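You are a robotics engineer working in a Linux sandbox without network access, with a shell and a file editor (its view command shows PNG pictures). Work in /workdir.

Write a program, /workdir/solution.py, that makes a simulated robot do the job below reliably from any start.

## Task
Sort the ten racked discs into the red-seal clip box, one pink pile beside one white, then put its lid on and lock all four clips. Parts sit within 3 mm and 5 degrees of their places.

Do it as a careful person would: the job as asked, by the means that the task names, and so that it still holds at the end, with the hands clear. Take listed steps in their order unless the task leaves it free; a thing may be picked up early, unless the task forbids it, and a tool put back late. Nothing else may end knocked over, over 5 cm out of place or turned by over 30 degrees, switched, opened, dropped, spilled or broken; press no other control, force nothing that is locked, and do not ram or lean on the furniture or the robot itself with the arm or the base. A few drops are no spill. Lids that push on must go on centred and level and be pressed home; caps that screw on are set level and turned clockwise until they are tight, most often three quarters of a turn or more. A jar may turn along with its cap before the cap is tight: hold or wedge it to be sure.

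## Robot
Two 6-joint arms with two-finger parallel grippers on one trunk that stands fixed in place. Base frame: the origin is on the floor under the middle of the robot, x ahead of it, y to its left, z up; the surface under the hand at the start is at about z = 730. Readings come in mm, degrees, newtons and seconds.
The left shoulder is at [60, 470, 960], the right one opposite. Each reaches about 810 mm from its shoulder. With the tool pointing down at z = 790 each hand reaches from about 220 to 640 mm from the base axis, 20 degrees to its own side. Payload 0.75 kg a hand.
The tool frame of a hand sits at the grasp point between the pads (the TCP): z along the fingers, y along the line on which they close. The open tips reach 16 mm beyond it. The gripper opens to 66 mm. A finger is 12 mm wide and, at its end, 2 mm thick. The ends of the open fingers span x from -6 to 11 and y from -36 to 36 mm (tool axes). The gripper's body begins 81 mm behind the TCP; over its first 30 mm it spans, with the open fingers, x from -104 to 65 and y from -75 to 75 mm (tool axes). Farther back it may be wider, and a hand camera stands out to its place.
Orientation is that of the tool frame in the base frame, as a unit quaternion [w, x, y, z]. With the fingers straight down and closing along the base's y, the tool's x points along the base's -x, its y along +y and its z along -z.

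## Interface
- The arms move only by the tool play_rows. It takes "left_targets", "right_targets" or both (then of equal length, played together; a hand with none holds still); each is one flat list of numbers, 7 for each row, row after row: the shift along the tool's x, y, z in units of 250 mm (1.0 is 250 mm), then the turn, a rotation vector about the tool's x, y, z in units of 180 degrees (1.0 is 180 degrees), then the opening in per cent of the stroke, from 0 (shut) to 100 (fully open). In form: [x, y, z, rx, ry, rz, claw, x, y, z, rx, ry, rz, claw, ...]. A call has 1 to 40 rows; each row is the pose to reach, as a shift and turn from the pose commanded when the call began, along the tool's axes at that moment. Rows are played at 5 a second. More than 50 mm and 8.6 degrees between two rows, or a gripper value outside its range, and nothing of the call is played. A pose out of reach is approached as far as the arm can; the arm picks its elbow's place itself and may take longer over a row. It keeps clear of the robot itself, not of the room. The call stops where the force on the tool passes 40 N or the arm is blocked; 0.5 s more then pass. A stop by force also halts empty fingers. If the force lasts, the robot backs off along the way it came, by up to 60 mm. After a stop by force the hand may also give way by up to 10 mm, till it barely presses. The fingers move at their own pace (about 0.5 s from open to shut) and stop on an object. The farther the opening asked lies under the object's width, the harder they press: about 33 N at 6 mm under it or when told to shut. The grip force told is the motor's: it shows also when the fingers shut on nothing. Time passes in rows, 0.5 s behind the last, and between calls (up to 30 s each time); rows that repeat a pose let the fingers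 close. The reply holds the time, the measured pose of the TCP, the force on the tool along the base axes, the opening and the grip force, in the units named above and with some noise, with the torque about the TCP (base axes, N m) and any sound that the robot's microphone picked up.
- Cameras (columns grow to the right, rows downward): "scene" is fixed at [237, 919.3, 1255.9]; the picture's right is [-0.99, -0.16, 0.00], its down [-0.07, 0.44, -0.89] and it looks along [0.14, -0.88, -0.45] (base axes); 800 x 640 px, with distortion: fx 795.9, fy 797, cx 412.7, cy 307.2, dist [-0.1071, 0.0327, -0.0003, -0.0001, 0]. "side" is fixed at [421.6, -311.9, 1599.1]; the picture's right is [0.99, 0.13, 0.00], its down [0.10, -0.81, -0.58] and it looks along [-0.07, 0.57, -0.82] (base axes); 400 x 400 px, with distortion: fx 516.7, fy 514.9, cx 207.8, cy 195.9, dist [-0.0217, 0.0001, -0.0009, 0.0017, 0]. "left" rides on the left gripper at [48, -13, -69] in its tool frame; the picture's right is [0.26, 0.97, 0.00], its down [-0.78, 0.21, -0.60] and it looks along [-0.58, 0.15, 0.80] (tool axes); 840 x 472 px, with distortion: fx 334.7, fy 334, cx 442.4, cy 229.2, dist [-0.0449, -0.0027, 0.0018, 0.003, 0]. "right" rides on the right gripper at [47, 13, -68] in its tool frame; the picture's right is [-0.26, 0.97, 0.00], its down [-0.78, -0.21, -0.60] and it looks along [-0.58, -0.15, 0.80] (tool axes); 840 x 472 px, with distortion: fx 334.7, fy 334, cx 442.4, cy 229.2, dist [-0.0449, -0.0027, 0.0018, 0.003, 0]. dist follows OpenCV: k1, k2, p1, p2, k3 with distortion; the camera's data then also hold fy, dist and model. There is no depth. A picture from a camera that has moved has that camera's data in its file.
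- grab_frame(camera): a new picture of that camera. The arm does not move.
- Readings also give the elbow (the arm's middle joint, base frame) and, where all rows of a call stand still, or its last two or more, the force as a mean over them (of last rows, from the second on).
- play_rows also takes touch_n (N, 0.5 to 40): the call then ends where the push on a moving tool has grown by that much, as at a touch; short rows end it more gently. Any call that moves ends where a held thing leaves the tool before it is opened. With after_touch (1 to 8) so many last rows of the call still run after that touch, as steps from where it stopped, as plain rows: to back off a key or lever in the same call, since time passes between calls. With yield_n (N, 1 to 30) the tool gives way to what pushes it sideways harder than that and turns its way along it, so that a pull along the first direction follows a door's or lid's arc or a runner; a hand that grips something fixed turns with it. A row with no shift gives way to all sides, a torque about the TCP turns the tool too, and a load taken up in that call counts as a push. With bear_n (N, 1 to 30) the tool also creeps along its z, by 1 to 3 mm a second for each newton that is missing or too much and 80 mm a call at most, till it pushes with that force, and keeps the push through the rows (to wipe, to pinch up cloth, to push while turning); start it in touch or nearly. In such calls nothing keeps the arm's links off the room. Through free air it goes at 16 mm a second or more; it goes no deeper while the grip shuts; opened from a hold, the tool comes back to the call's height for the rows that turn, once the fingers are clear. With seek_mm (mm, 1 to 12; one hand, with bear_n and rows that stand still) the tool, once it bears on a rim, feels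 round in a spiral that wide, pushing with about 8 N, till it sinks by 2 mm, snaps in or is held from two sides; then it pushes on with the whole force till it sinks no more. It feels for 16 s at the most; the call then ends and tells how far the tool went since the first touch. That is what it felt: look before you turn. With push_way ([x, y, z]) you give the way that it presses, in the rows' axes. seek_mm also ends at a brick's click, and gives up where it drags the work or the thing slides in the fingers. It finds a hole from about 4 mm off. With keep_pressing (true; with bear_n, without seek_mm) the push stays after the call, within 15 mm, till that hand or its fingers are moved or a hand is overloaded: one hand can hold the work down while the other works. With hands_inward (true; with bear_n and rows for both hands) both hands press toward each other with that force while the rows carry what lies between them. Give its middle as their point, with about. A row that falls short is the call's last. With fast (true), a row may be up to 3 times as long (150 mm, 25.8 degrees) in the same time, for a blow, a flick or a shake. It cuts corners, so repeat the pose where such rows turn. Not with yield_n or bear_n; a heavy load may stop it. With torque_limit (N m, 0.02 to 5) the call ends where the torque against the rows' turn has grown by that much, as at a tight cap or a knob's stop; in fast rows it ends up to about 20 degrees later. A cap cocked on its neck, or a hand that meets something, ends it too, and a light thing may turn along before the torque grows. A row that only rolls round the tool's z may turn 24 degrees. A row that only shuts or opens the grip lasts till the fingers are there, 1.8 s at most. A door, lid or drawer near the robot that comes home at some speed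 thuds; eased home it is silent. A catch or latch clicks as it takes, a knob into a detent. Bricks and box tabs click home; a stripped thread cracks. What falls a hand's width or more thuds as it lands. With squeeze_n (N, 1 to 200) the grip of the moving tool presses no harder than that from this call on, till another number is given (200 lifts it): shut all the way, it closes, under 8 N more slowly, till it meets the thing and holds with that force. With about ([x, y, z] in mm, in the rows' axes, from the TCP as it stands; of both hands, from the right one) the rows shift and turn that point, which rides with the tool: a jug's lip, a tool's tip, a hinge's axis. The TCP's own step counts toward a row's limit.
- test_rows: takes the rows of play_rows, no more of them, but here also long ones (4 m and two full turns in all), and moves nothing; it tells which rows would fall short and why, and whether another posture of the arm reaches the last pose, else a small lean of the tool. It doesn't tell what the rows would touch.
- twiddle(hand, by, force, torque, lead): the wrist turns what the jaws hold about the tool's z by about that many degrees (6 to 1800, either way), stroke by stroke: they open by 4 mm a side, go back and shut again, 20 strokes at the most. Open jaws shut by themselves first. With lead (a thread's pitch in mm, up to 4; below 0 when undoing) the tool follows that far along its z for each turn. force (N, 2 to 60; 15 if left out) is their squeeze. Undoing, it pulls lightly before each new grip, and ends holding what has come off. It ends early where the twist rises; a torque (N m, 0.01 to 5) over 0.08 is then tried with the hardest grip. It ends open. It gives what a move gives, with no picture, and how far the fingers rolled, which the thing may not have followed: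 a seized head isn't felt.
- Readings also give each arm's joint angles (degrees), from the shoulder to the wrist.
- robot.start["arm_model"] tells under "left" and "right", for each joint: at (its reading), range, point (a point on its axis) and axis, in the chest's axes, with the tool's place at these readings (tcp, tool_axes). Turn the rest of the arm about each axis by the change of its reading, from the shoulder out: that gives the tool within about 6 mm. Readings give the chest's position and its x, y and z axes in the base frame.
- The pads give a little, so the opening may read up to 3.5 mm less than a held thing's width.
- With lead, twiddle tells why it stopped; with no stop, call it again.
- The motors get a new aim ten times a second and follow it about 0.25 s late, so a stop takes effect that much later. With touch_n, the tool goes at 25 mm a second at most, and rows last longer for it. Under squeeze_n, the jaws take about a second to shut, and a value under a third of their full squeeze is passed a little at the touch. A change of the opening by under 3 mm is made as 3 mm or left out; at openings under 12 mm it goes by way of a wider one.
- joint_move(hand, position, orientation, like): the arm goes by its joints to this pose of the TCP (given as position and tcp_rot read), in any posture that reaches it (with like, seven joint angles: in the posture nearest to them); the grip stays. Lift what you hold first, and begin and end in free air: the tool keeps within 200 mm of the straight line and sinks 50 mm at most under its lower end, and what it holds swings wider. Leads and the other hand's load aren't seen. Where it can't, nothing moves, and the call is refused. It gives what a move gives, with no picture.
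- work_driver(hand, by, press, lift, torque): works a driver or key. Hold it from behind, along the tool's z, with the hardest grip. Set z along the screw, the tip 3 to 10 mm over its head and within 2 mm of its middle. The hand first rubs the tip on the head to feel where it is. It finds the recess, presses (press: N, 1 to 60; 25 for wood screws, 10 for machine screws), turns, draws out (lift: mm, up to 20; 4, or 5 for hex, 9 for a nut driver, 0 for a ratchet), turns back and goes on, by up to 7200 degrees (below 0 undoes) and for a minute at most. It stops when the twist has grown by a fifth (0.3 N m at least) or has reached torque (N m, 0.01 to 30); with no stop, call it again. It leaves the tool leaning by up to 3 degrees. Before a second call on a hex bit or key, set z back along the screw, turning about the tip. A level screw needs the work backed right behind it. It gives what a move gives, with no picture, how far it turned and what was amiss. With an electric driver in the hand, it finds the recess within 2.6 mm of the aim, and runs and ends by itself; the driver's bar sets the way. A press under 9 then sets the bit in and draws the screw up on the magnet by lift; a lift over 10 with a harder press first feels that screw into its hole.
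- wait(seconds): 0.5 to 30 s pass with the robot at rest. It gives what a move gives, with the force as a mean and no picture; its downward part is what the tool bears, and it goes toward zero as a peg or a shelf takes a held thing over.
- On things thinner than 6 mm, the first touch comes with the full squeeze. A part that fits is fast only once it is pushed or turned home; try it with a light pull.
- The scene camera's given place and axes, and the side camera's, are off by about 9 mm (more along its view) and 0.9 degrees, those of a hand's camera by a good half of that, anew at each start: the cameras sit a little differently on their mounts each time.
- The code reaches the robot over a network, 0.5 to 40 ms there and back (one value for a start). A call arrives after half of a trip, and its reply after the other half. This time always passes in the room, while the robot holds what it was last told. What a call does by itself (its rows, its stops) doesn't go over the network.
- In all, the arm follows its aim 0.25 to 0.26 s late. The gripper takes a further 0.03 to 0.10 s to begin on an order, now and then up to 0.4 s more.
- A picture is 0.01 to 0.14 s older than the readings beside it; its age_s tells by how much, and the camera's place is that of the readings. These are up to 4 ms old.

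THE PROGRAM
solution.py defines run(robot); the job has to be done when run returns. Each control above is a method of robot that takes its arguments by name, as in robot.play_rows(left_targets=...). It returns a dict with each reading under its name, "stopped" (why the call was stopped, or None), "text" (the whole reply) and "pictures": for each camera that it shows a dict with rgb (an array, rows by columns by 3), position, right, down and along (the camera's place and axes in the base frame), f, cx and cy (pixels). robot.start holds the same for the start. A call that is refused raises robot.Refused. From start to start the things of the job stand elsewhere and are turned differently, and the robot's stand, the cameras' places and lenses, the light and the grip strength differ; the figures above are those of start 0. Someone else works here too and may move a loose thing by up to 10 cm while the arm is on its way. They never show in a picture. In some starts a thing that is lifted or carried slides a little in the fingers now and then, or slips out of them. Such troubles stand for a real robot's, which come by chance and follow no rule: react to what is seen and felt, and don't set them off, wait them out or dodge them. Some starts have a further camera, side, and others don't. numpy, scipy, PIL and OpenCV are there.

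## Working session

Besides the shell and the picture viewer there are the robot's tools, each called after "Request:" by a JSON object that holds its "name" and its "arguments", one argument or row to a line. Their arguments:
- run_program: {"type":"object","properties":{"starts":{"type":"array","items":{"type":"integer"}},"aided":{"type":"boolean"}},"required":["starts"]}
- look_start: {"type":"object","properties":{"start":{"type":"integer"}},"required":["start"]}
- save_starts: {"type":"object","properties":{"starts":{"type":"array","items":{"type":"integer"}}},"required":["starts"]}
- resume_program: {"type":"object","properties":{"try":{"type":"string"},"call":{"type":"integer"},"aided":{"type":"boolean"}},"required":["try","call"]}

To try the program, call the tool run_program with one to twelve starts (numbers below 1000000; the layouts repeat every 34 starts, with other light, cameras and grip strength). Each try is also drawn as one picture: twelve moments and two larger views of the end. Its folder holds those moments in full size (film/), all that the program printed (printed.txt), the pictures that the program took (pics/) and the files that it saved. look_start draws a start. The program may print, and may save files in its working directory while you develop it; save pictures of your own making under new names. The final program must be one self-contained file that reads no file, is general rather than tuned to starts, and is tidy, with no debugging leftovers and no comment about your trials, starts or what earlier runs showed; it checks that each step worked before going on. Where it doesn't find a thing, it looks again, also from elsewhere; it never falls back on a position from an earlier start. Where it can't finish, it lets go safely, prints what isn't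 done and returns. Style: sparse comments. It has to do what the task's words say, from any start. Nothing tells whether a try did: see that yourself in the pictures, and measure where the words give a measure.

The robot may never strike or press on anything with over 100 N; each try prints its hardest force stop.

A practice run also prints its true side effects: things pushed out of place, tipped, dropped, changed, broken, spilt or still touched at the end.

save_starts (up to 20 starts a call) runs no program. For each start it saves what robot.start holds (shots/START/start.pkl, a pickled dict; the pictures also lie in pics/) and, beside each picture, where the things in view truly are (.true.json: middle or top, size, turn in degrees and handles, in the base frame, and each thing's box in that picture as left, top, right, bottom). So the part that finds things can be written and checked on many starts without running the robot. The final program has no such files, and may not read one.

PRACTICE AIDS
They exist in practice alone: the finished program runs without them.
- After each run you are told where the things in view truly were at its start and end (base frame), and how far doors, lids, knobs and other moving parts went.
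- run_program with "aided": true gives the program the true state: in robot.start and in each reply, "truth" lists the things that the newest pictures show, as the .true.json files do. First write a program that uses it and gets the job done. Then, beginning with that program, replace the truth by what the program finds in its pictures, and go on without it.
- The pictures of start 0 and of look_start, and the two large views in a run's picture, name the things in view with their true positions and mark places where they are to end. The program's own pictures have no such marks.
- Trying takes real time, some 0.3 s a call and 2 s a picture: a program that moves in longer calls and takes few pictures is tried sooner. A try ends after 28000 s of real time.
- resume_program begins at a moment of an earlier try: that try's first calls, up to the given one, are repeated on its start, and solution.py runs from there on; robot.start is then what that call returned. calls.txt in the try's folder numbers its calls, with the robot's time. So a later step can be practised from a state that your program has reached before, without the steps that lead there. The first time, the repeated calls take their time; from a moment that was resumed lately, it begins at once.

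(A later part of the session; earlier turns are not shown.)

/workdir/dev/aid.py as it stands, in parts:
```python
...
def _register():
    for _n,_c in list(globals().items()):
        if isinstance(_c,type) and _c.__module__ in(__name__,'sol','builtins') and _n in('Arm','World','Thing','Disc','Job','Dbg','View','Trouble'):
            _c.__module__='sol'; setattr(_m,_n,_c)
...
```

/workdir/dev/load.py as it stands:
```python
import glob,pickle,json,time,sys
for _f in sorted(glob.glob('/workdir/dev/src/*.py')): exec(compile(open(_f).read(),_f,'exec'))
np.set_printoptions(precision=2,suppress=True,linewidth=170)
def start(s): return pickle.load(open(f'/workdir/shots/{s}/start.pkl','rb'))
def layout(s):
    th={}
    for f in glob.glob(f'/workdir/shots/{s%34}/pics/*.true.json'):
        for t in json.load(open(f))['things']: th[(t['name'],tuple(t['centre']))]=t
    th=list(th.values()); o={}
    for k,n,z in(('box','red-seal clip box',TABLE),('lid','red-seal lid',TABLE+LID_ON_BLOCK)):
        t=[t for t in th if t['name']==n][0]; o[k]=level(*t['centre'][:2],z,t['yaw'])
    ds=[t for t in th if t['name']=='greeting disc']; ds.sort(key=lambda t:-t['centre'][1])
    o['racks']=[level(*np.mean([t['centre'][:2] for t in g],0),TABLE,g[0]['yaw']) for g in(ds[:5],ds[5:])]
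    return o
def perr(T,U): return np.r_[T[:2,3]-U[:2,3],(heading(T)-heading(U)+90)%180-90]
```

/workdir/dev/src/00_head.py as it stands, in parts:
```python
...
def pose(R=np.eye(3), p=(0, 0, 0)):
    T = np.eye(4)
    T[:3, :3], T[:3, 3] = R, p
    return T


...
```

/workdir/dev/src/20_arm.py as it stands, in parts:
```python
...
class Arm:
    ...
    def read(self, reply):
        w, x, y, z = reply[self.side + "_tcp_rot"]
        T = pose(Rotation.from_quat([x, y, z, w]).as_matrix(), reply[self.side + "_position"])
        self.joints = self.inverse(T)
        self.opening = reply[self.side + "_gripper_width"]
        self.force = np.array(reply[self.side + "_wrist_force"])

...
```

```bash
cd /workdir; ls runs; grep -n -E "^==|TROUBLE|stopped|heard" runs/017_start8/log.txt | cut -c1-160 | head -60; echo; grep -n -E "^==|TROUBLE" runs/017_start14/log.txt | cut -c1-110 | sed -n 14,70p
```

```text
003_start17
004_start0
005_start14
005_start21
005_start9
006_start9
007_start17
008_start17
009_start17
010_start17
011_start17
012_start17
013_start9
014_start9
015_start9
016_start9
017_start0
017_start14
017_start8
1:== #16 survey t=17 wall=530 0.00 0.00 0.00 0.00 0.00 0.00 0.00 0.00 0.00 0.00
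10:== #34 pick_disc t=52 wall=601 0.03 0.23 0.21 0.04 0.19 0.20 0.20 0.01 0.19 -0.00
14:TROUBLE a straight move is out of the arm's reach
15:== #64 lay_disc t=106 wall=601 0.03 0.23 0.21 0.04 0.21 0.20 0.20 0.01 -0.00 0.19
18:TROUBLE a straight move is out of the arm's reach
19:== #71 lay_disc t=116 wall=601 0.04 0.23 0.21 0.04 0.21 0.20 0.20 0.01 -0.00 0.19
25:== #76 lay_disc t=131 wall=601 0.03 0.22 0.21 0.03 0.21 0.20 0.20 0.01 -0.00 0.19
34:== #104 pick_disc t=192 wall=601 0.03 0.22 0.21 0.03 0.21 0.20 0.20 0.01 -0.00
39:== #126 lay_disc t=226 wall=601 0.03 0.22 0.21 0.03 0.21 0.20 0.01 0.01 0.19
44:TROUBLE the disc was lost from sight
45:== #143 lay_disc t=254 wall=601 0.03 0.22 0.21 0.03 0.21 0.20 0.01 0.01 0.19
50:== #145 lay_disc t=256 wall=601 0.03 0.22 0.20 0.03 0.21 0.20 0.01 0.01 0.19
55:TROUBLE the disc was lost from sight

88:== #234 pick_disc t=316 wall=606 0.21 0.20 0.01 0.20
93:== #253 lay_disc t=338 wall=606 0.21 0.20 0.01 0.20
101:== #272 pick_disc t=363 wall=606 0.21 0.20 0.01
104:== #276 pick_disc t=370 wall=606 0.21 0.20 0.01
107:== #280 pick_disc t=374 wall=606 0.21 0.20 0.01
110:== #284 pick_disc t=378 wall=606 0.21 0.20 0.01
113:== #288 pick_disc t=382 wall=606 0.21 0.20 0.01
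116:== #292 pick_disc t=386 wall=606 0.21 0.20 0.01
119:== #296 pick_disc t=391 wall=606 0.21 0.20 0.01
125:== #306 pick_disc t=407 wall=606 0.21 0.20 0.01
128:== #310 pick_disc t=413 wall=606 0.21 0.20 0.01
131:== #314 pick_disc t=417 wall=606 0.21 0.20 0.01
136:== #334 lay_disc t=438 wall=606 0.21 0.20 0.01
141:TROUBLE the disc was lost from sight
142:== #344 lay_disc t=452 wall=606 0.21 0.20 0.01
150:== #362 pick_disc t=474 wall=606 0.21 0.20
153:== #366 pick_disc t=480 wall=606 0.21 0.20
156:== #370 pick_disc t=484 wall=606 0.21 0.20
162:== #380 pick_disc t=501 wall=606 0.21 0.20
165:== #384 pick_disc t=507 wall=606 0.21 0.20
168:== #388 pick_disc t=511 wall=606 0.21 0.20
171:== #392 pick_disc t=516 wall=606 0.21 0.20
174:== #396 pick_disc t=520 wall=606 0.21 0.20
177:== #400 pick_disc t=524 wall=606 0.21 0.20
180:== #404 pick_disc t=528 wall=606 0.21 0.20
183:== #408 pick_disc t=533 wall=606 0.21 0.20
189:== #418 pick_disc t=549 wall=606 0.21 0.20
195:== #428 pick_disc t=568 wall=606 0.21 0.21
198:== #432 pick_disc t=574 wall=606 0.21 0.21
204:== #442 pick_disc t=591 wall=606 0.21 0.21
207:== #446 pick_disc t=597 wall=606 0.21 0.21
210:== #450 pick_disc t=601 wall=606 0.21 0.21
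213:== #454 pick_disc t=605 wall=606 0.21 0.21
216:== #458 pick_disc t=609 wall=606 0.21 0.21
222:== #468 pick_disc t=626 wall=606 0.21 0.21
225:== #472 pick_disc t=632 wall=606 0.21 0.21
228:== #476 pick_disc t=636 wall=606 0.21 0.21
234:== #486 pick_disc t=653 wall=606 0.21 0.21
237:== #490 pick_disc t=659 wall=606 0.21 0.21
240:== #494 pick_disc t=663 wall=606 0.21 0.21
246:== #504 pick_disc t=680 wall=606 0.21 0.21
249:== #508 pick_disc t=686 wall=606 0.21 0.21
252:== #512 pick_disc t=690 wall=606 0.21 0.21
255:== #516 pick_disc t=694 wall=606 0.21 0.21
258:== #520 pick_disc t=699 wall=606 0.21 0.21
261:== #524 pick_disc t=703 wall=606 0.21 0.21
264:== #528 pick_disc t=707 wall=606 0.21 0.21
267:== #532 pick_disc t=711 wall=606 0.21 0.21
270:== #536 pick_disc t=715 wall=606 0.21 0.21
273:== #540 pick_disc t=720 wall=606 0.21 0.21
276:== #544 pick_disc t=724 wall=606 0.21 0.21
279:== #548 pick_disc t=728 wall=606 0.21 0.21
285:== #558 pick_disc t=745 wall=606 0.21 0.21
288:== #562 pick_disc t=751 wall=606 0.21 0.21
291:== #566 pick_disc t=755 wall=606 0.21 0.21
294:== #570 pick_disc t=760 wall=606 0.21 0.21
297:== #574 pick_disc t=764 wall=606 0.21 0.21
```

```bash
cd /workdir; cut -c1-210 runs/017_start8/log.txt; echo; sed -n 96,152p runs/017_start14/log.txt | cut -c1-190
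```

```text
== #16 survey t=17 wall=530 0.00 0.00 0.00 0.00 0.00 0.00 0.00 0.00 0.00 0.00
  #19 l t0.6 o65.9 corr[0. 0. 0.] 
  #21 l t2.3 o65.9 corr[ 8.6  0.7 -0.4] box:72/81 lid:119/160 Ebox[12.2  7.4  2.1] Elid[12.3 14.1  1.6]
  #23 l t1.6 o65.9 corr[ 1.  -1.   0.1] r0:76/101 box:112/142 lid:91/109 Ebox[10.6  5.5  0.4] Elid[11.2  6.6 -0. ]
  #25 l t0.8 o65.9 corr[ 0.  -0.6 -0.3] r0:71/97 box:53/56 lid:53/67 Ebox[10.   4.   0.4] Elid[10.5  5.1  0.1]
  #28 r t0.9 o65.9 corr[ 5.8  6.4 -4.2] r0:18/28 r1:57/81 box:88/97 lid:67/90 Ebox[7.9 2.3 0.1] Elid[ 8.4  2.5 -0.3]
  #30 r t0.1 o65.9 corr[-0.5 -2.1  1.6] r0:39/45 r1:45/63 box:122/132 lid:119/160 Ebox[ 5.4 -0.2 -0.2] Elid[ 5.9 -0.9 -0.6]
  #32 r t0.1 o65.9 corr[ 1.3 -0.7  0.3] r0:43/59 r1:36/60 box:138/154 lid:82/100 Ebox[ 5.8 -1.2 -0.1] Elid[ 6.3 -1.5 -0.5]
  #34 r t0.1 o65.9 corr[-0.2  0.3 -0. ] r0:48/59 r1:45/69 box:115/145 lid:85/101 Ebox[ 5.5 -1.1 -0.1] Elid[ 6.  -1.6 -0.5]
== #34 pick_disc t=52 wall=601 0.03 0.23 0.21 0.04 0.19 0.20 0.20 0.01 0.19 -0.00
  #36 r t0.1 o26.0 corr[ 0.2 -0.1 -0.1] r0:45/57 r1:27/45 box:115/133 lid:40/46 Ebox[ 5.7 -1.1 -0.1] Elid[ 6.2 -1.4 -0.5]
  #43 r t0.1 o26.0 corr[-0.2 -0.5  0.1] r0:25/34 r1:28/40 box:81/95 lid:73/94 disc:15/16 Ebox[ 5.5 -1.2 -0.1] Elid[ 6.  -1.5 -0.5]
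  #57 r t0.1 o26.0 corr[ 0.   0.  -0.1] r0:37/52 r1:26/33 box:117/125 lid:53/75 disc:11/15 Ebox[ 5.6 -1.3 -0. ] Elid[ 6.  -1.6 -0.5]
TROUBLE a straight move is out of the arm's reach
== #64 lay_disc t=106 wall=601 0.03 0.23 0.21 0.04 0.21 0.20 0.20 0.01 -0.00 0.19
  plan pink (np.float64(3.135514053010611), (0, 24, 0))
  #67 r t0.1 o0.0 corr[ 0.2 -0.   0. ] r0:18/21 !r1:13/23 box:68/105 lid:41/60 !disc:6/27 Ebox[ 5.6 -1.3 -0. ] Elid[ 6.  -1.6 -0.5] held[-127.6    0.   236.2    0. ] inbox[-73.7  32.3  -5.7] err[ 20.9 -95.5 -50
TROUBLE a straight move is out of the arm's reach
== #71 lay_disc t=116 wall=601 0.04 0.23 0.21 0.04 0.21 0.20 0.20 0.01 -0.00 0.19
  plan pink (np.float64(2.9924764794533307), (0, 24, 0))
  #74 r t0.5 o0.0 corr[ 1.6 -0.9  0.3] r0:45/85 !r1:6/12 !box:18/112 !disc:3/27 held[-127.6    0.   236.2    0. ]
  #76 r t0.3 o0.0 corr[-0.5  0.4 -0.1] r0:52/65 r1:20/24 box:117/139 lid:51/58 !disc:0/27 Ebox[ 5.4 -0.6  0.1] Elid[ 6.  -1.3 -0.4] held[-127.6    0.   236.2    0. ]
  true piles 
  est piles []
== #76 lay_disc t=131 wall=601 0.03 0.22 0.21 0.03 0.21 0.20 0.20 0.01 -0.00 0.19
  plan pink (np.float64(1.9694800137487094), (0, 24, 0))
  #78 r t0.3 o0.0 corr[0.3 0.1 0.1] r0:40/75 !r1:11/14 !box:35/108 !disc:0/27 held[-127.6    0.   236.2    0. ]
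  #80 r t0.1 o0.0 corr[ 0.1 -0.1 -0.4] r0:47/64 r1:24/30 box:125/143 lid:30/39 !disc:0/27 Ebox[ 5.5 -0.5  0.1] Elid[ 6.1 -1.2 -0.4] held[-127.6    0.   236.2    0. ]
  #86 r t0.1 o0.0 corr[-0.3  0.7 -0.1] r0:39/43 r1:47/70 box:40/59 !disc:0/27 Ebox[ 5.8 -0.4  0.2] held[-127.7    0.   236.2   -0. ] inbox[29.6 -9.2 11.8] err[-150.7   74.6  -33.2]
  #94 r t0.1 o0.0 corr[ 0.2  0.1 -0.2] r0:33/42 r1:38/69 box:48/60 !disc:0/27 Ebox[ 5.8 -0.4  0.2] held[-127.7    0.   236.2   -0. ] inbox[ 45.8 -10.9  13.6] err[-134.4   72.9  -31.4]
  #104 r t0.4 o65.9 corr[ 0.2  0.2 -0. ] r0:38/47 r1:18/31 box:99/128 lid:94/116 !P:2/41 Ebox[ 6.  -1.2 -0.2] Elid[ 6.5 -1.  -0.4]
  true piles 
  est piles [array([35.3,  0. ])]
== #104 pick_disc t=192 wall=601 0.03 0.22 0.21 0.03 0.21 0.20 0.20 0.01 -0.00
  #106 r t0.1 o26.0 corr[-0.1  0.4  0.3] r1:22/47 lid:66/83 Elid[ 6.4 -1.2 -0.4]
  #111 r t0.2 o26.0 corr[-0.1 -0.2  0.1] !r1:8/29 lid:65/94 disc:26/38 Elid[ 6.4 -1.3 -0.4]
  #119 r t0.2 o26.0 corr[-0.1  0.2 -0.2] !r1:3/23 lid:32/42 disc:21/38 Elid[ 6.6 -1.  -0.4]
  #126 r t0.4 o0.2 corr[-0.  0. -0.] !r0:12/31 !r1:0/26 !box:23/52 disc:15/24 !P:1/48 held[-1.4  0.1 13.1 -0. ]
== #126 lay_disc t=226 wall=601 0.03 0.22 0.21 0.03 0.21 0.20 0.01 0.01 0.19
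  plan pink (np.float64(2.110241176575692), (0, 24, 0))
  #128 r t0.2 o0.2 corr[0.1 0.1 0.1] r0:51/64 !r1:0/25 box:85/111 disc:21/24 !P:2/49 Ebox[ 6.1 -1.3 -0.2] held[-1.5  0.1 13.1 -0. ] inbox[-40.2  22.7 146.6] err[-0.3 -0.9  0.6]
  #134 r t0.3 o0.2 corr[ 0.2 -0.3 -0.4] r0:38/53 !box:4/28 disc:14/24 !P:7/40 held[-1.5  0.1 13.1 -0. ] inbox[ 46.3 -11.5  36.7] err[  0.  -11.2   0.7]
  #142 r t0.3 o0.2 corr[-0.  -0.  -0.1] r0:28/38 !box:1/19 !disc:7/24 !P:4/46 held[-1.5  0.1 13.1 -0. ] inbox[ 48.  -20.5  33.9] err[ -0.7 -13.7   0.9]
TROUBLE the disc was lost from sight
== #143 lay_disc t=254 wall=601 0.03 0.22 0.21 0.03 0.21 0.20 0.01 0.01 0.19
  plan pink (np.float64(1.1441094416932531), (0, 24, 0))
  #145 r t0.5 o0.2 corr[-0.   0.2 -0.2] r0:42/51 !r1:1/34 box:85/117 !lid:8/14 disc:22/24 !P:5/46 Ebox[ 6.1 -1.   0.1] held[-1.5  0.1 13.1 -0. ] inbox[-26.5  10.9 162.5] err[-0.1  0.3  0.5]
  true piles [-26.4  10.6 162. ]T86
  est piles [array([35.3,  0. ])]
== #145 lay_disc t=256 wall=601 0.03 0.22 0.20 0.03 0.21 0.20 0.01 0.01 0.19
  plan pink (np.float64(1.643274715583354), (0, 24, 0))
  #147 r t0.2 o0.2 corr[0.1 0.  0. ] r0:45/52 !r1:1/35 box:82/111 !lid:6/11 disc:20/24 !P:5/52 Ebox[ 6.3 -0.9  0.1] held[-1.5  0.1 13.1 -0. ] inbox[-21.9   8.8 160.2] err[-0.2 -0.   0.2]
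  #153 r t0.2 o0.2 corr[-0.1 -0.2 -0.4] r0:24/35 !box:5/29 disc:15/24 !P:4/43 held[-1.5  0.1 13.1 -0. ] inbox[42.2 -9.9 34.5] err[-2.2 -1.3  0.5]
  #161 r t0.2 o0.2 corr[-0.   0.1  0.1] r0:17/33 !box:0/19 !disc:6/24 !P:5/44 held[-1.5  0.1 13.1 -0. ] inbox[ 48.7 -18.5  33.6] err[  3.5 -13.1  -0.4]
TROUBLE the disc was lost from sight

  #258 l t0.2 o0.3 corr[ 0.  -0.  -0.2] r0:44/54 !r1:7/19 box:24/41 disc:25/32 P:26/44 !W:13/40 Ebox[ 9.3 -6.1 -1.9] held[ 3.7  0.3 41.  -0.4] inbox[52.1  0.4 60.3] err[-0.1 -0.1 -0.7]
  #263 l t0.2 o0.3 corr[ 0.1 -0.4  0.4] r0:50/55 !r1:4/21 box:16/34 disc:25/32 P:21/36 W:18/40 Ebox[ 9.3 -6.  -1.9] held[ 3.7  0.4 40.9 -0.5] inbox[55.8 -1.2 41.8] err[-0.4  0.3 -0.2]
  #272 l t0.1 o65.8 corr[ 0.1 -0.1  0.2] r0:56/65 r1:24/42 box:95/122 lid:71/95 P:38/60 W:22/48 Ebox[ 9.3 -5.8 -1.9] Elid[ 10.3 -10.9  -1.2]
  true piles [-35.8  -0.7   3. ] [-35.6   0.7   5. ] [-35.6   0.7   6. ] [36.4 -0.1  3. ] [36.2 -1.5  5. ] [35.8  0.7  6. ] [36.   2.1  7. ]
  est piles [array([36.2,  1.5]), array([-35.1,   0.7])]
== #272 pick_disc t=363 wall=606 0.21 0.20 0.01
  #274 l t0.2 o25.5 corr[0. 0. 0.] !r1:7/17
  #276 l t0.1 o25.5 corr[ 0.   0.4 -0.3] r1:37/63 !box:5/10
== #276 pick_disc t=370 wall=606 0.21 0.20 0.01
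  #278 l t0.1 o25.5 corr[ 0.  -0.1  0.1] !r1:11/17
  #280 l t0.1 o25.5 corr[-0.1  0.2 -0.2] r1:38/61
== #280 pick_disc t=374 wall=606 0.21 0.20 0.01
  #282 l t0.1 o25.5 corr[ 0.  -0.1  0.1] !r1:13/17
  #284 l t0.1 o25.5 corr[ 0.   0.1 -0.1] r1:43/62
== #284 pick_disc t=378 wall=606 0.21 0.20 0.01
  #286 l t0.1 o25.5 corr[ 0.   0.  -0.1] !r1:13/16
  #288 l t0.2 o25.5 corr[-0.1  0.1 -0.1] r1:35/61
== #288 pick_disc t=382 wall=606 0.21 0.20 0.01
  #290 l t0.1 o25.5 corr[ 0.  -0.1  0.2] !r1:14/17
  #292 l t0.1 o25.5 corr[ 0.1  0.1 -0.1] r1:36/61
== #292 pick_disc t=386 wall=606 0.21 0.20 0.01
  #294 l t0.1 o25.5 corr[ 0.  0. -0.] !r1:12/19
  #296 l t0.1 o25.5 corr[-0.1  0.1 -0.1] r1:42/61
== #296 pick_disc t=391 wall=606 0.21 0.20 0.01
  #298 l t0.1 o25.5 corr[ 0.  -0.1  0.2] !r1:12/18
  #300 l t0.1 o25.5 corr[-0.1  0.2 -0.2] r1:34/60
  #302 l t0.1 o25.5 corr[ 0.1 -0.3  0.2] r1:27/43 box:62/95 lid:66/91 P:31/44 W:19/31 Ebox[ 9.5 -6.1 -2. ] Elid[ 10.5 -11.   -1.2]
  #304 l t0.4 o25.5 corr[ 0.6 -0.1  0.4] !r1:23/58 box:27/41 lid:30/58 Ebox[ 9.6 -6.1 -2. ] Elid[ 10.5 -11.   -1.2]
  #306 l t0.2 o25.5 corr[ 0.1  0.4 -0.4] r1:39/60 box:18/30 P:13/13 !W:14/39 Ebox[ 9.5 -6.2 -2. ]
== #306 pick_disc t=407 wall=606 0.21 0.20 0.01
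  #308 l t0.1 o25.5 corr[-0.  -0.2  0.3] !r1:15/17
  #310 l t0.1 o25.5 corr[-0.2  0.1 -0.1] r1:35/61 !box:6/10
== #310 pick_disc t=413 wall=606 0.21 0.20 0.01
  #312 l t0.1 o25.5 corr[ 0.  -0.1  0.1] !r1:13/18
  #314 l t0.2 o25.5 corr[-0.2 -0.1  0. ] r1:35/61
== #314 pick_disc t=417 wall=606 0.21 0.20 0.01
  #316 l t0.1 o25.5 corr[ 0.  -0.1  0.1] r1:16/19
  #321 l t0.2 o25.5 corr[ 0.1  0.  -0.1] !r1:14/35 disc:25/36
  #327 l t0.2 o25.5 corr[ 0.1 -0.1  0.2] !r1:9/40 disc:27/38
  #334 l t0.1 o0.3 corr[-0.  0. -0.] !r1:14/18 disc:22/31 held[ 2.  -0.  39.4  0.5]
== #334 lay_disc t=438 wall=606 0.21 0.20 0.01
  plan white (np.float64(1.8971355644986032), (0, 24, 180))
  #336 l t0.1 o0.3 corr[ 0.2 -0.1  0.1] r0:35/49 r1:37/50 box:78/94 disc:17/31 P:22/39 W:44/60 Ebox[ 9.8 -6.2 -1.9] held[ 2.  -0.  39.4  0.4] inbox[ 21.1  -3.7 157.5] err[ 0.1 -0.8 -0.5]
  #340 l t0.3 o0.3 corr[ 0.1 -0.2 -0.1] r1:31/35 !box:25/46 !lid:6/13 disc:21/31 P:21/41 !W:12/32 held[ 2.1 -0.  39.4  0.4] inbox[-53.2  -0.7  59.9] err[-0.4 -1.  -0.1]
  #343 l t0.3 o0.3 corr[ 0.  -0.1  0.1] r1:22/34 !box:15/36 !disc:13/31 P:29/37 !W:13/33 held[ 2.1 -0.  39.4  0.4] inbox[-56.3   0.   40.5] err[-0.1 -1.4  0.5]
TROUBLE the disc was lost from sight
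== #344 lay_disc t=452 wall=606 0.21 0.20 0.01
  plan white (np.float64(1.2734536119767408), (0, 24, 180))
  #346 l t0.1 o0.3 corr[ 0.2  0.2 -0.1] r0:40/50 r1:40/50 box:74/90 disc:19/31 P:19/41 W:40/60 Ebox[ 9.9 -6.2 -1.8] held[ 2.2 -0.  39.4  0.3] inbox[ 21.6  -2.2 155.2] err[-0.2  0.1 -0.8]
  #350 l t0.3 o0.3 corr[-0.  -0.4  0. ] r1:30/35 box:31/50 !lid:5/12 disc:23/31 P:30/41 !W:14/32 Ebox[10.  -6.1 -1.8] held[ 2.2 -0.  39.4  0.3] inbox[-52.6   0.5  60.3] err[-0.6 -0.4 -0.7]
  #353 l t0.2 o0.3 corr[ 0.1 -0.1 -0.1] r1:25/35 box:22/36 disc:20/31 P:28/37 !W:14/35 Ebox[10.  -6.1 -1.8] held[ 2.2 -0.  39.4  0.3] inbox[-55.9   0.3  39.9] err[-0.3 -0.4 -0.1]
  #362 l t0.2 o65.8 corr[ 0.1  0.2 -0.2] r0:42/49 r1:39/56 box:97/123 lid:48/74 P:34/60 W:40/60 Ebox[10.  -6.1 -1.8] Elid[ 10.8 -11.   -1.2]
  true piles [-35.8  -0.7   3. ] [-35.6   0.7   5. ] [-35.   -0.1   6. ] [-35.8  -0.7   7. ] [36.4 -0.1  3. ] [35.6 -0.7  5. ] [35.8  0.7  6. ] [36.   2.1  7. ]
  est piles [array([36.3,  2.1]), array([-35.5,  -0.3])]
== #362 pick_disc t=474 wall=606 0.21 0.20
  #364 l t0.2 o25.5 corr[ 0.   0.2 -0.2] !r1:10/13
  #366 l t0.1 o25.5 corr[ 0.2 -0.2  0.3] r1:35/60
```

```bash
cd /workdir; ls runs/017_start8 | grep -v pkl | tr '\n' ' '; cat dev/tile.py; sed -n 34,80p runs/017_start8/calls.txt | cut -c1-150
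```

```text
calls.txt film film.png log.txt pics printed.txt solution.py v0019.jpg v0021.jpg v0023.jpg v0025.jpg v0028.jpg v0030.jpg v0032.jpg v0034.jpg v0036.jpg v0043.jpg v0057.jpg v0067.jpg v0074.jpg v0076.jpg v0078.jpg v0080.jpg v0086.jpg v0094.jpg v0104.jpg v0106.jpg v0111.jpg v0119.jpg v0126.jpg v0128.jpg v0134.jpg v0142.jpg v0145.jpg v0147.jpg v0153.jpg v0161.jpg import sys,cv2,numpy as np
# tile.py scale ncols gamma files...
sc=float(sys.argv[1]); nc=int(sys.argv[2]); g=float(sys.argv[3]); ims=[]
for f in sys.argv[4:]:
    crop=None
    if '@' in f: f,c=f.split('@'); crop=[int(x) for x in c.split(',')]
    im=cv2.imread(f)
    if crop: im=im[crop[1]:crop[3],crop[0]:crop[2]]
    im=(255*(im/255.)**g).astype(np.uint8)
    im=cv2.resize(im,None,fx=sc,fy=sc,interpolation=cv2.INTER_AREA if sc<1 else cv2.INTER_CUBIC)
    cv2.putText(im,f.split('/')[-1][:-4],(5,15),0,0.5,(0,255,255),1); ims.append(im)
H=max(i.shape[0] for i in ims); W=max(i.shape[1] for i in ims)
ims=[cv2.copyMakeBorder(i,0,H-i.shape[0],0,W-i.shape[1],0) for i in ims]
while len(ims)%nc: ims.append(ims[0]*0)
cv2.imwrite('/workdir/dev/m.png',np.vstack([np.hstack(ims[i:i+nc]) for i in range(0,len(ims),nc)]))
34 52.2 s grab_frame
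35 53.9 s play_rows
36 53.9 s grab_frame
37 54.7 s play_rows
38 55.6 s play_rows
39 59.7 s play_rows
40 61.3 s play_rows
41 62.2 s play_rows
42 66.5 s play_rows
43 66.6 s grab_frame
44 68.5 s play_rows
45 69.4 s play_rows
46 73.9 s play_rows
47 75.8 s play_rows
48 76.6 s play_rows
49 77.4 s play_rows
50 78.9 s play_rows
51 80.1 s play_rows
52 84.2 s play_rows
53 86.0 s play_rows
54 88.0 s play_rows
55 89.2 s play_rows
56 93.1 s play_rows
57 93.1 s grab_frame
58 94.6 s play_rows
59 96.3 s play_rows
60 97.7 s play_rows
61 102.0 s play_rows
62 103.6 s play_rows
63 104.6 s play_rows
64 106.1 s play_rows
65 107.1 s play_rows
66 109.0 s play_rows
67 109.0 s grab_frame
68 111.1 s play_rows
69 114.0 s play_rows
70 114.8 s play_rows
71 115.5 s play_rows
72 124.3 s play_rows
73 125.3 s play_rows
74 125.3 s grab_frame
75 131.2 s play_rows
76 131.3 s grab_frame
77 136.5 s play_rows
78 136.5 s grab_frame
79 142.2 s play_rows
80 142.3 s grab_frame
```

```bash
cd /workdir; cat > dev/rep.py <<'EOF'
import os,tempfile
exec(open('/workdir/dev/load.py').read())
_d=os.getcwd(); os.chdir(tempfile.mkdtemp()); exec(open('/workdir/dev/aid.py').read()); os.chdir(_d); _register()
class Replay:
    def __init__(s,run,j): s.files=sorted((f for f in glob.glob(run+'/pics/*.png') if '/000_' not in f),key=lambda f:int(f.split('/')[-1].split('_')[0])); s.pic=j.pic; s.n=0; s.things=j.truth
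    def grab_frame(s,camera):
        f=s.files[s.pic]; s.pic+=1; assert camera in f,f
        p=json.load(open(f[:-3]+'json')); p['rgb']=cv2.imread(f)[:,:,::-1]; s.file=f
        return {'pictures':{camera:p}}
def folder(run): return glob.glob(f'/workdir/runs/{run}' if '_' in str(run) else f'/workdir/runs/{run:03d}_*')[0]
def at(run,n):
    run=folder(run); j=pickle.load(open(f'{run}/l{n:04d}.pkl','rb')); j.robot=Replay(run,j)
    side=j.robot.files[j.pic].split('_')[-1][:-4]
    return j,j.arms.get(side)
def step(run,n): return pickle.load(open(f'{folder(run)}/s{n:04d}.pkl','rb'))
def looks(run): return [int(f[-8:-4]) for f in sorted(glob.glob(f'{folder(run)}/l[0-9]*.pkl'))]
EOF
cat > /tmp/a.py <<'EOF'
exec(open('/workdir/dev/rep.py').read())
for n in looks('017_start8')[7:]:
    j,a=at('017_start8',n); print(n,a.side[0],'q',a.joints,'cmd-q',a.command-a.joints,'trim',abs(a.trim).max().round(2),a.pose[:3,3])
EOF
python3 /tmp/a.py; python3 dev/tile.py 0.5 3 1 runs/017_start8/v00{36,43,57,67}.jpg runs/017_start8/v01{11,19}.jpg
```

```text
34 r q [ 53.8  54.6  10.1  18.  125.3  63.5] cmd-q [ -5.3  -2.4  -4.9  -1.   11.3 -19.8] trim 0.0 [ 308.1  -45.5 1071.7]
36 r q [ 54.8  57.8   3.9  18.1 124.8  68.2] cmd-q [ -7.6 -29.1  82.  -15.3 -59.8 -86.5] trim 0.0 [ 307.9  -28.9 1070.1]
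43 r q [59.9 33.5 65.4 11.6 89.5 40.5] cmd-q [-13.6   0.6  24.6  -9.8 -33.1 -59.8] trim 1.2 [250.1 -68.8 971.5]
57 r q [63.1 37.4 58.9  9.3 88.  56.9] cmd-q [-16.9  -0.9  32.4  -8.  -36.2 -76.1] trim 1.2 [248.6 -33.5 970.7]
67 r q [60.9 44.4 46.3 10.7 92.5 89. ] cmd-q [ -23.3  -16.1   56.7   58.3  -51.6 -154.6] trim 1.2 [276.6  -8.5 975.3]
74 r q [ 36.1  33.8 105.4  80.4  37.8 -75.9] cmd-q [  1.5  -5.5  -3.4 -11.5   3.   10.4] trim 1.2 [ 351.1 -104.9  847.6]
76 r q [65.3 39.2 59.3 -8.3 76.8 24.6] cmd-q [ 2.7 -2.8 -3.5 -1.6  5.3 -2.7] trim 1.2 [301.7 -16.  956.4]
78 r q [ 33.5  33.5 108.6  85.5  38.9 -78.4] cmd-q [  1.5  -6.2  -3.1 -11.8   2.2  11. ] trim 1.2 [ 354.9 -123.8  842.3]
80 r q [64.5 33.5 69.3 -9.2 70.3 30.2] cmd-q [ 2.7 -2.5 -3.9 -1.8  5.4 -2.6] trim 1.2 [300.4 -38.5 953.9]
86 r q [44.8 20.8 89.8 29.3 69.6 -0.2] cmd-q [ 2.5 -3.4 -7.  -2.9  7.7  1.9] trim 1.2 [ 282.9 -125.1  957.8]
94 r q [46.9 20.5 90.5 29.6 67.7  0.3] cmd-q [ 2.2 -3.4 -6.5 -2.8  7.6  1.8] trim 1.2 [ 272.3 -114.6  956.9]
104 r q [55.7 46.2 56.   6.3 73.2 22.3] cmd-q [ 3.  -4.1 -5.2 -2.2  7.  -1. ] trim 1.2 [346.6 -16.2 908.7]
106 r q [ 36.5  36.8  82.7   4.1  61.4 -25.5] cmd-q [ 2.4 -4.7 -4.8 -2.5  6.8 -1.2] trim 1.2 [ 414.3 -196.2  855.9]
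111 r q [ 37.9  41.3  84.2   3.9  54.9 -26.2] cmd-q [ 2.2 -5.2 -5.1 -2.4  7.5 -1.6] trim 1.2 [ 409.7 -185.4  814.3]
119 r q [ 38.1  44.9  84.5   3.6  51.  -26.9] cmd-q [ 2.1 -5.9 -3.9 -2.4  7.1 -1.5] trim 1.2 [ 411.  -184.4  785.8]
126 r q [ 37.6  41.6  85.4   5.6  50.7 -27.1] cmd-q [ 2.3 -5.5 -4.  -2.3  7.1 -0.6] trim 1.2 [ 413.4 -179.9  808. ]
128 r q [49.6 38.4 75.4 18.6 53.6  4.9] cmd-q [ 2.6 -4.4 -4.8 -2.7  6.8  0.7] trim 1.2 [355.8 -44.4 888.7]
134 r q [53.5 64.3 51.7 30.9 59.   6. ] cmd-q [ 2.4 -5.8 -2.1 -3.   5.2  1.1] trim 1.2 [332.4  44.7 778.9]
142 r q [53.1 65.4 50.7 32.5 57.5  6.2] cmd-q [ 3.1 -4.7  0.9 -4.1  4.8  0.8] trim 1.2 [338.5  50.8 775.7]
145 r q [55.2 49.6 50.4  5.3 77.2 21.6] cmd-q [ 3.  -3.4 -6.2 -1.9  7.3 -1. ] trim 1.2 [357.7 -14.4 905.7]
147 r q [55.9 49.1 51.8  4.4 74.5 27.6] cmd-q [ 3.1 -3.4 -6.5 -2.   7.3 -0.8] trim 1.2 [356.7  -9.2 903.2]
153 r q [53.3 65.9 49.  30.5 58.5 11.9] cmd-q [ 3.  -5.8 -0.4 -3.3  4.7  1.2] trim 1.2 [341.9  51.6 776.7]
161 r q [53.5 66.9 47.5 31.2 56.9 12.7] cmd-q [ 3.  -4.6  0.7 -3.6  4.5  0.6] trim 1.2 [345.4  61.  775.2]
```

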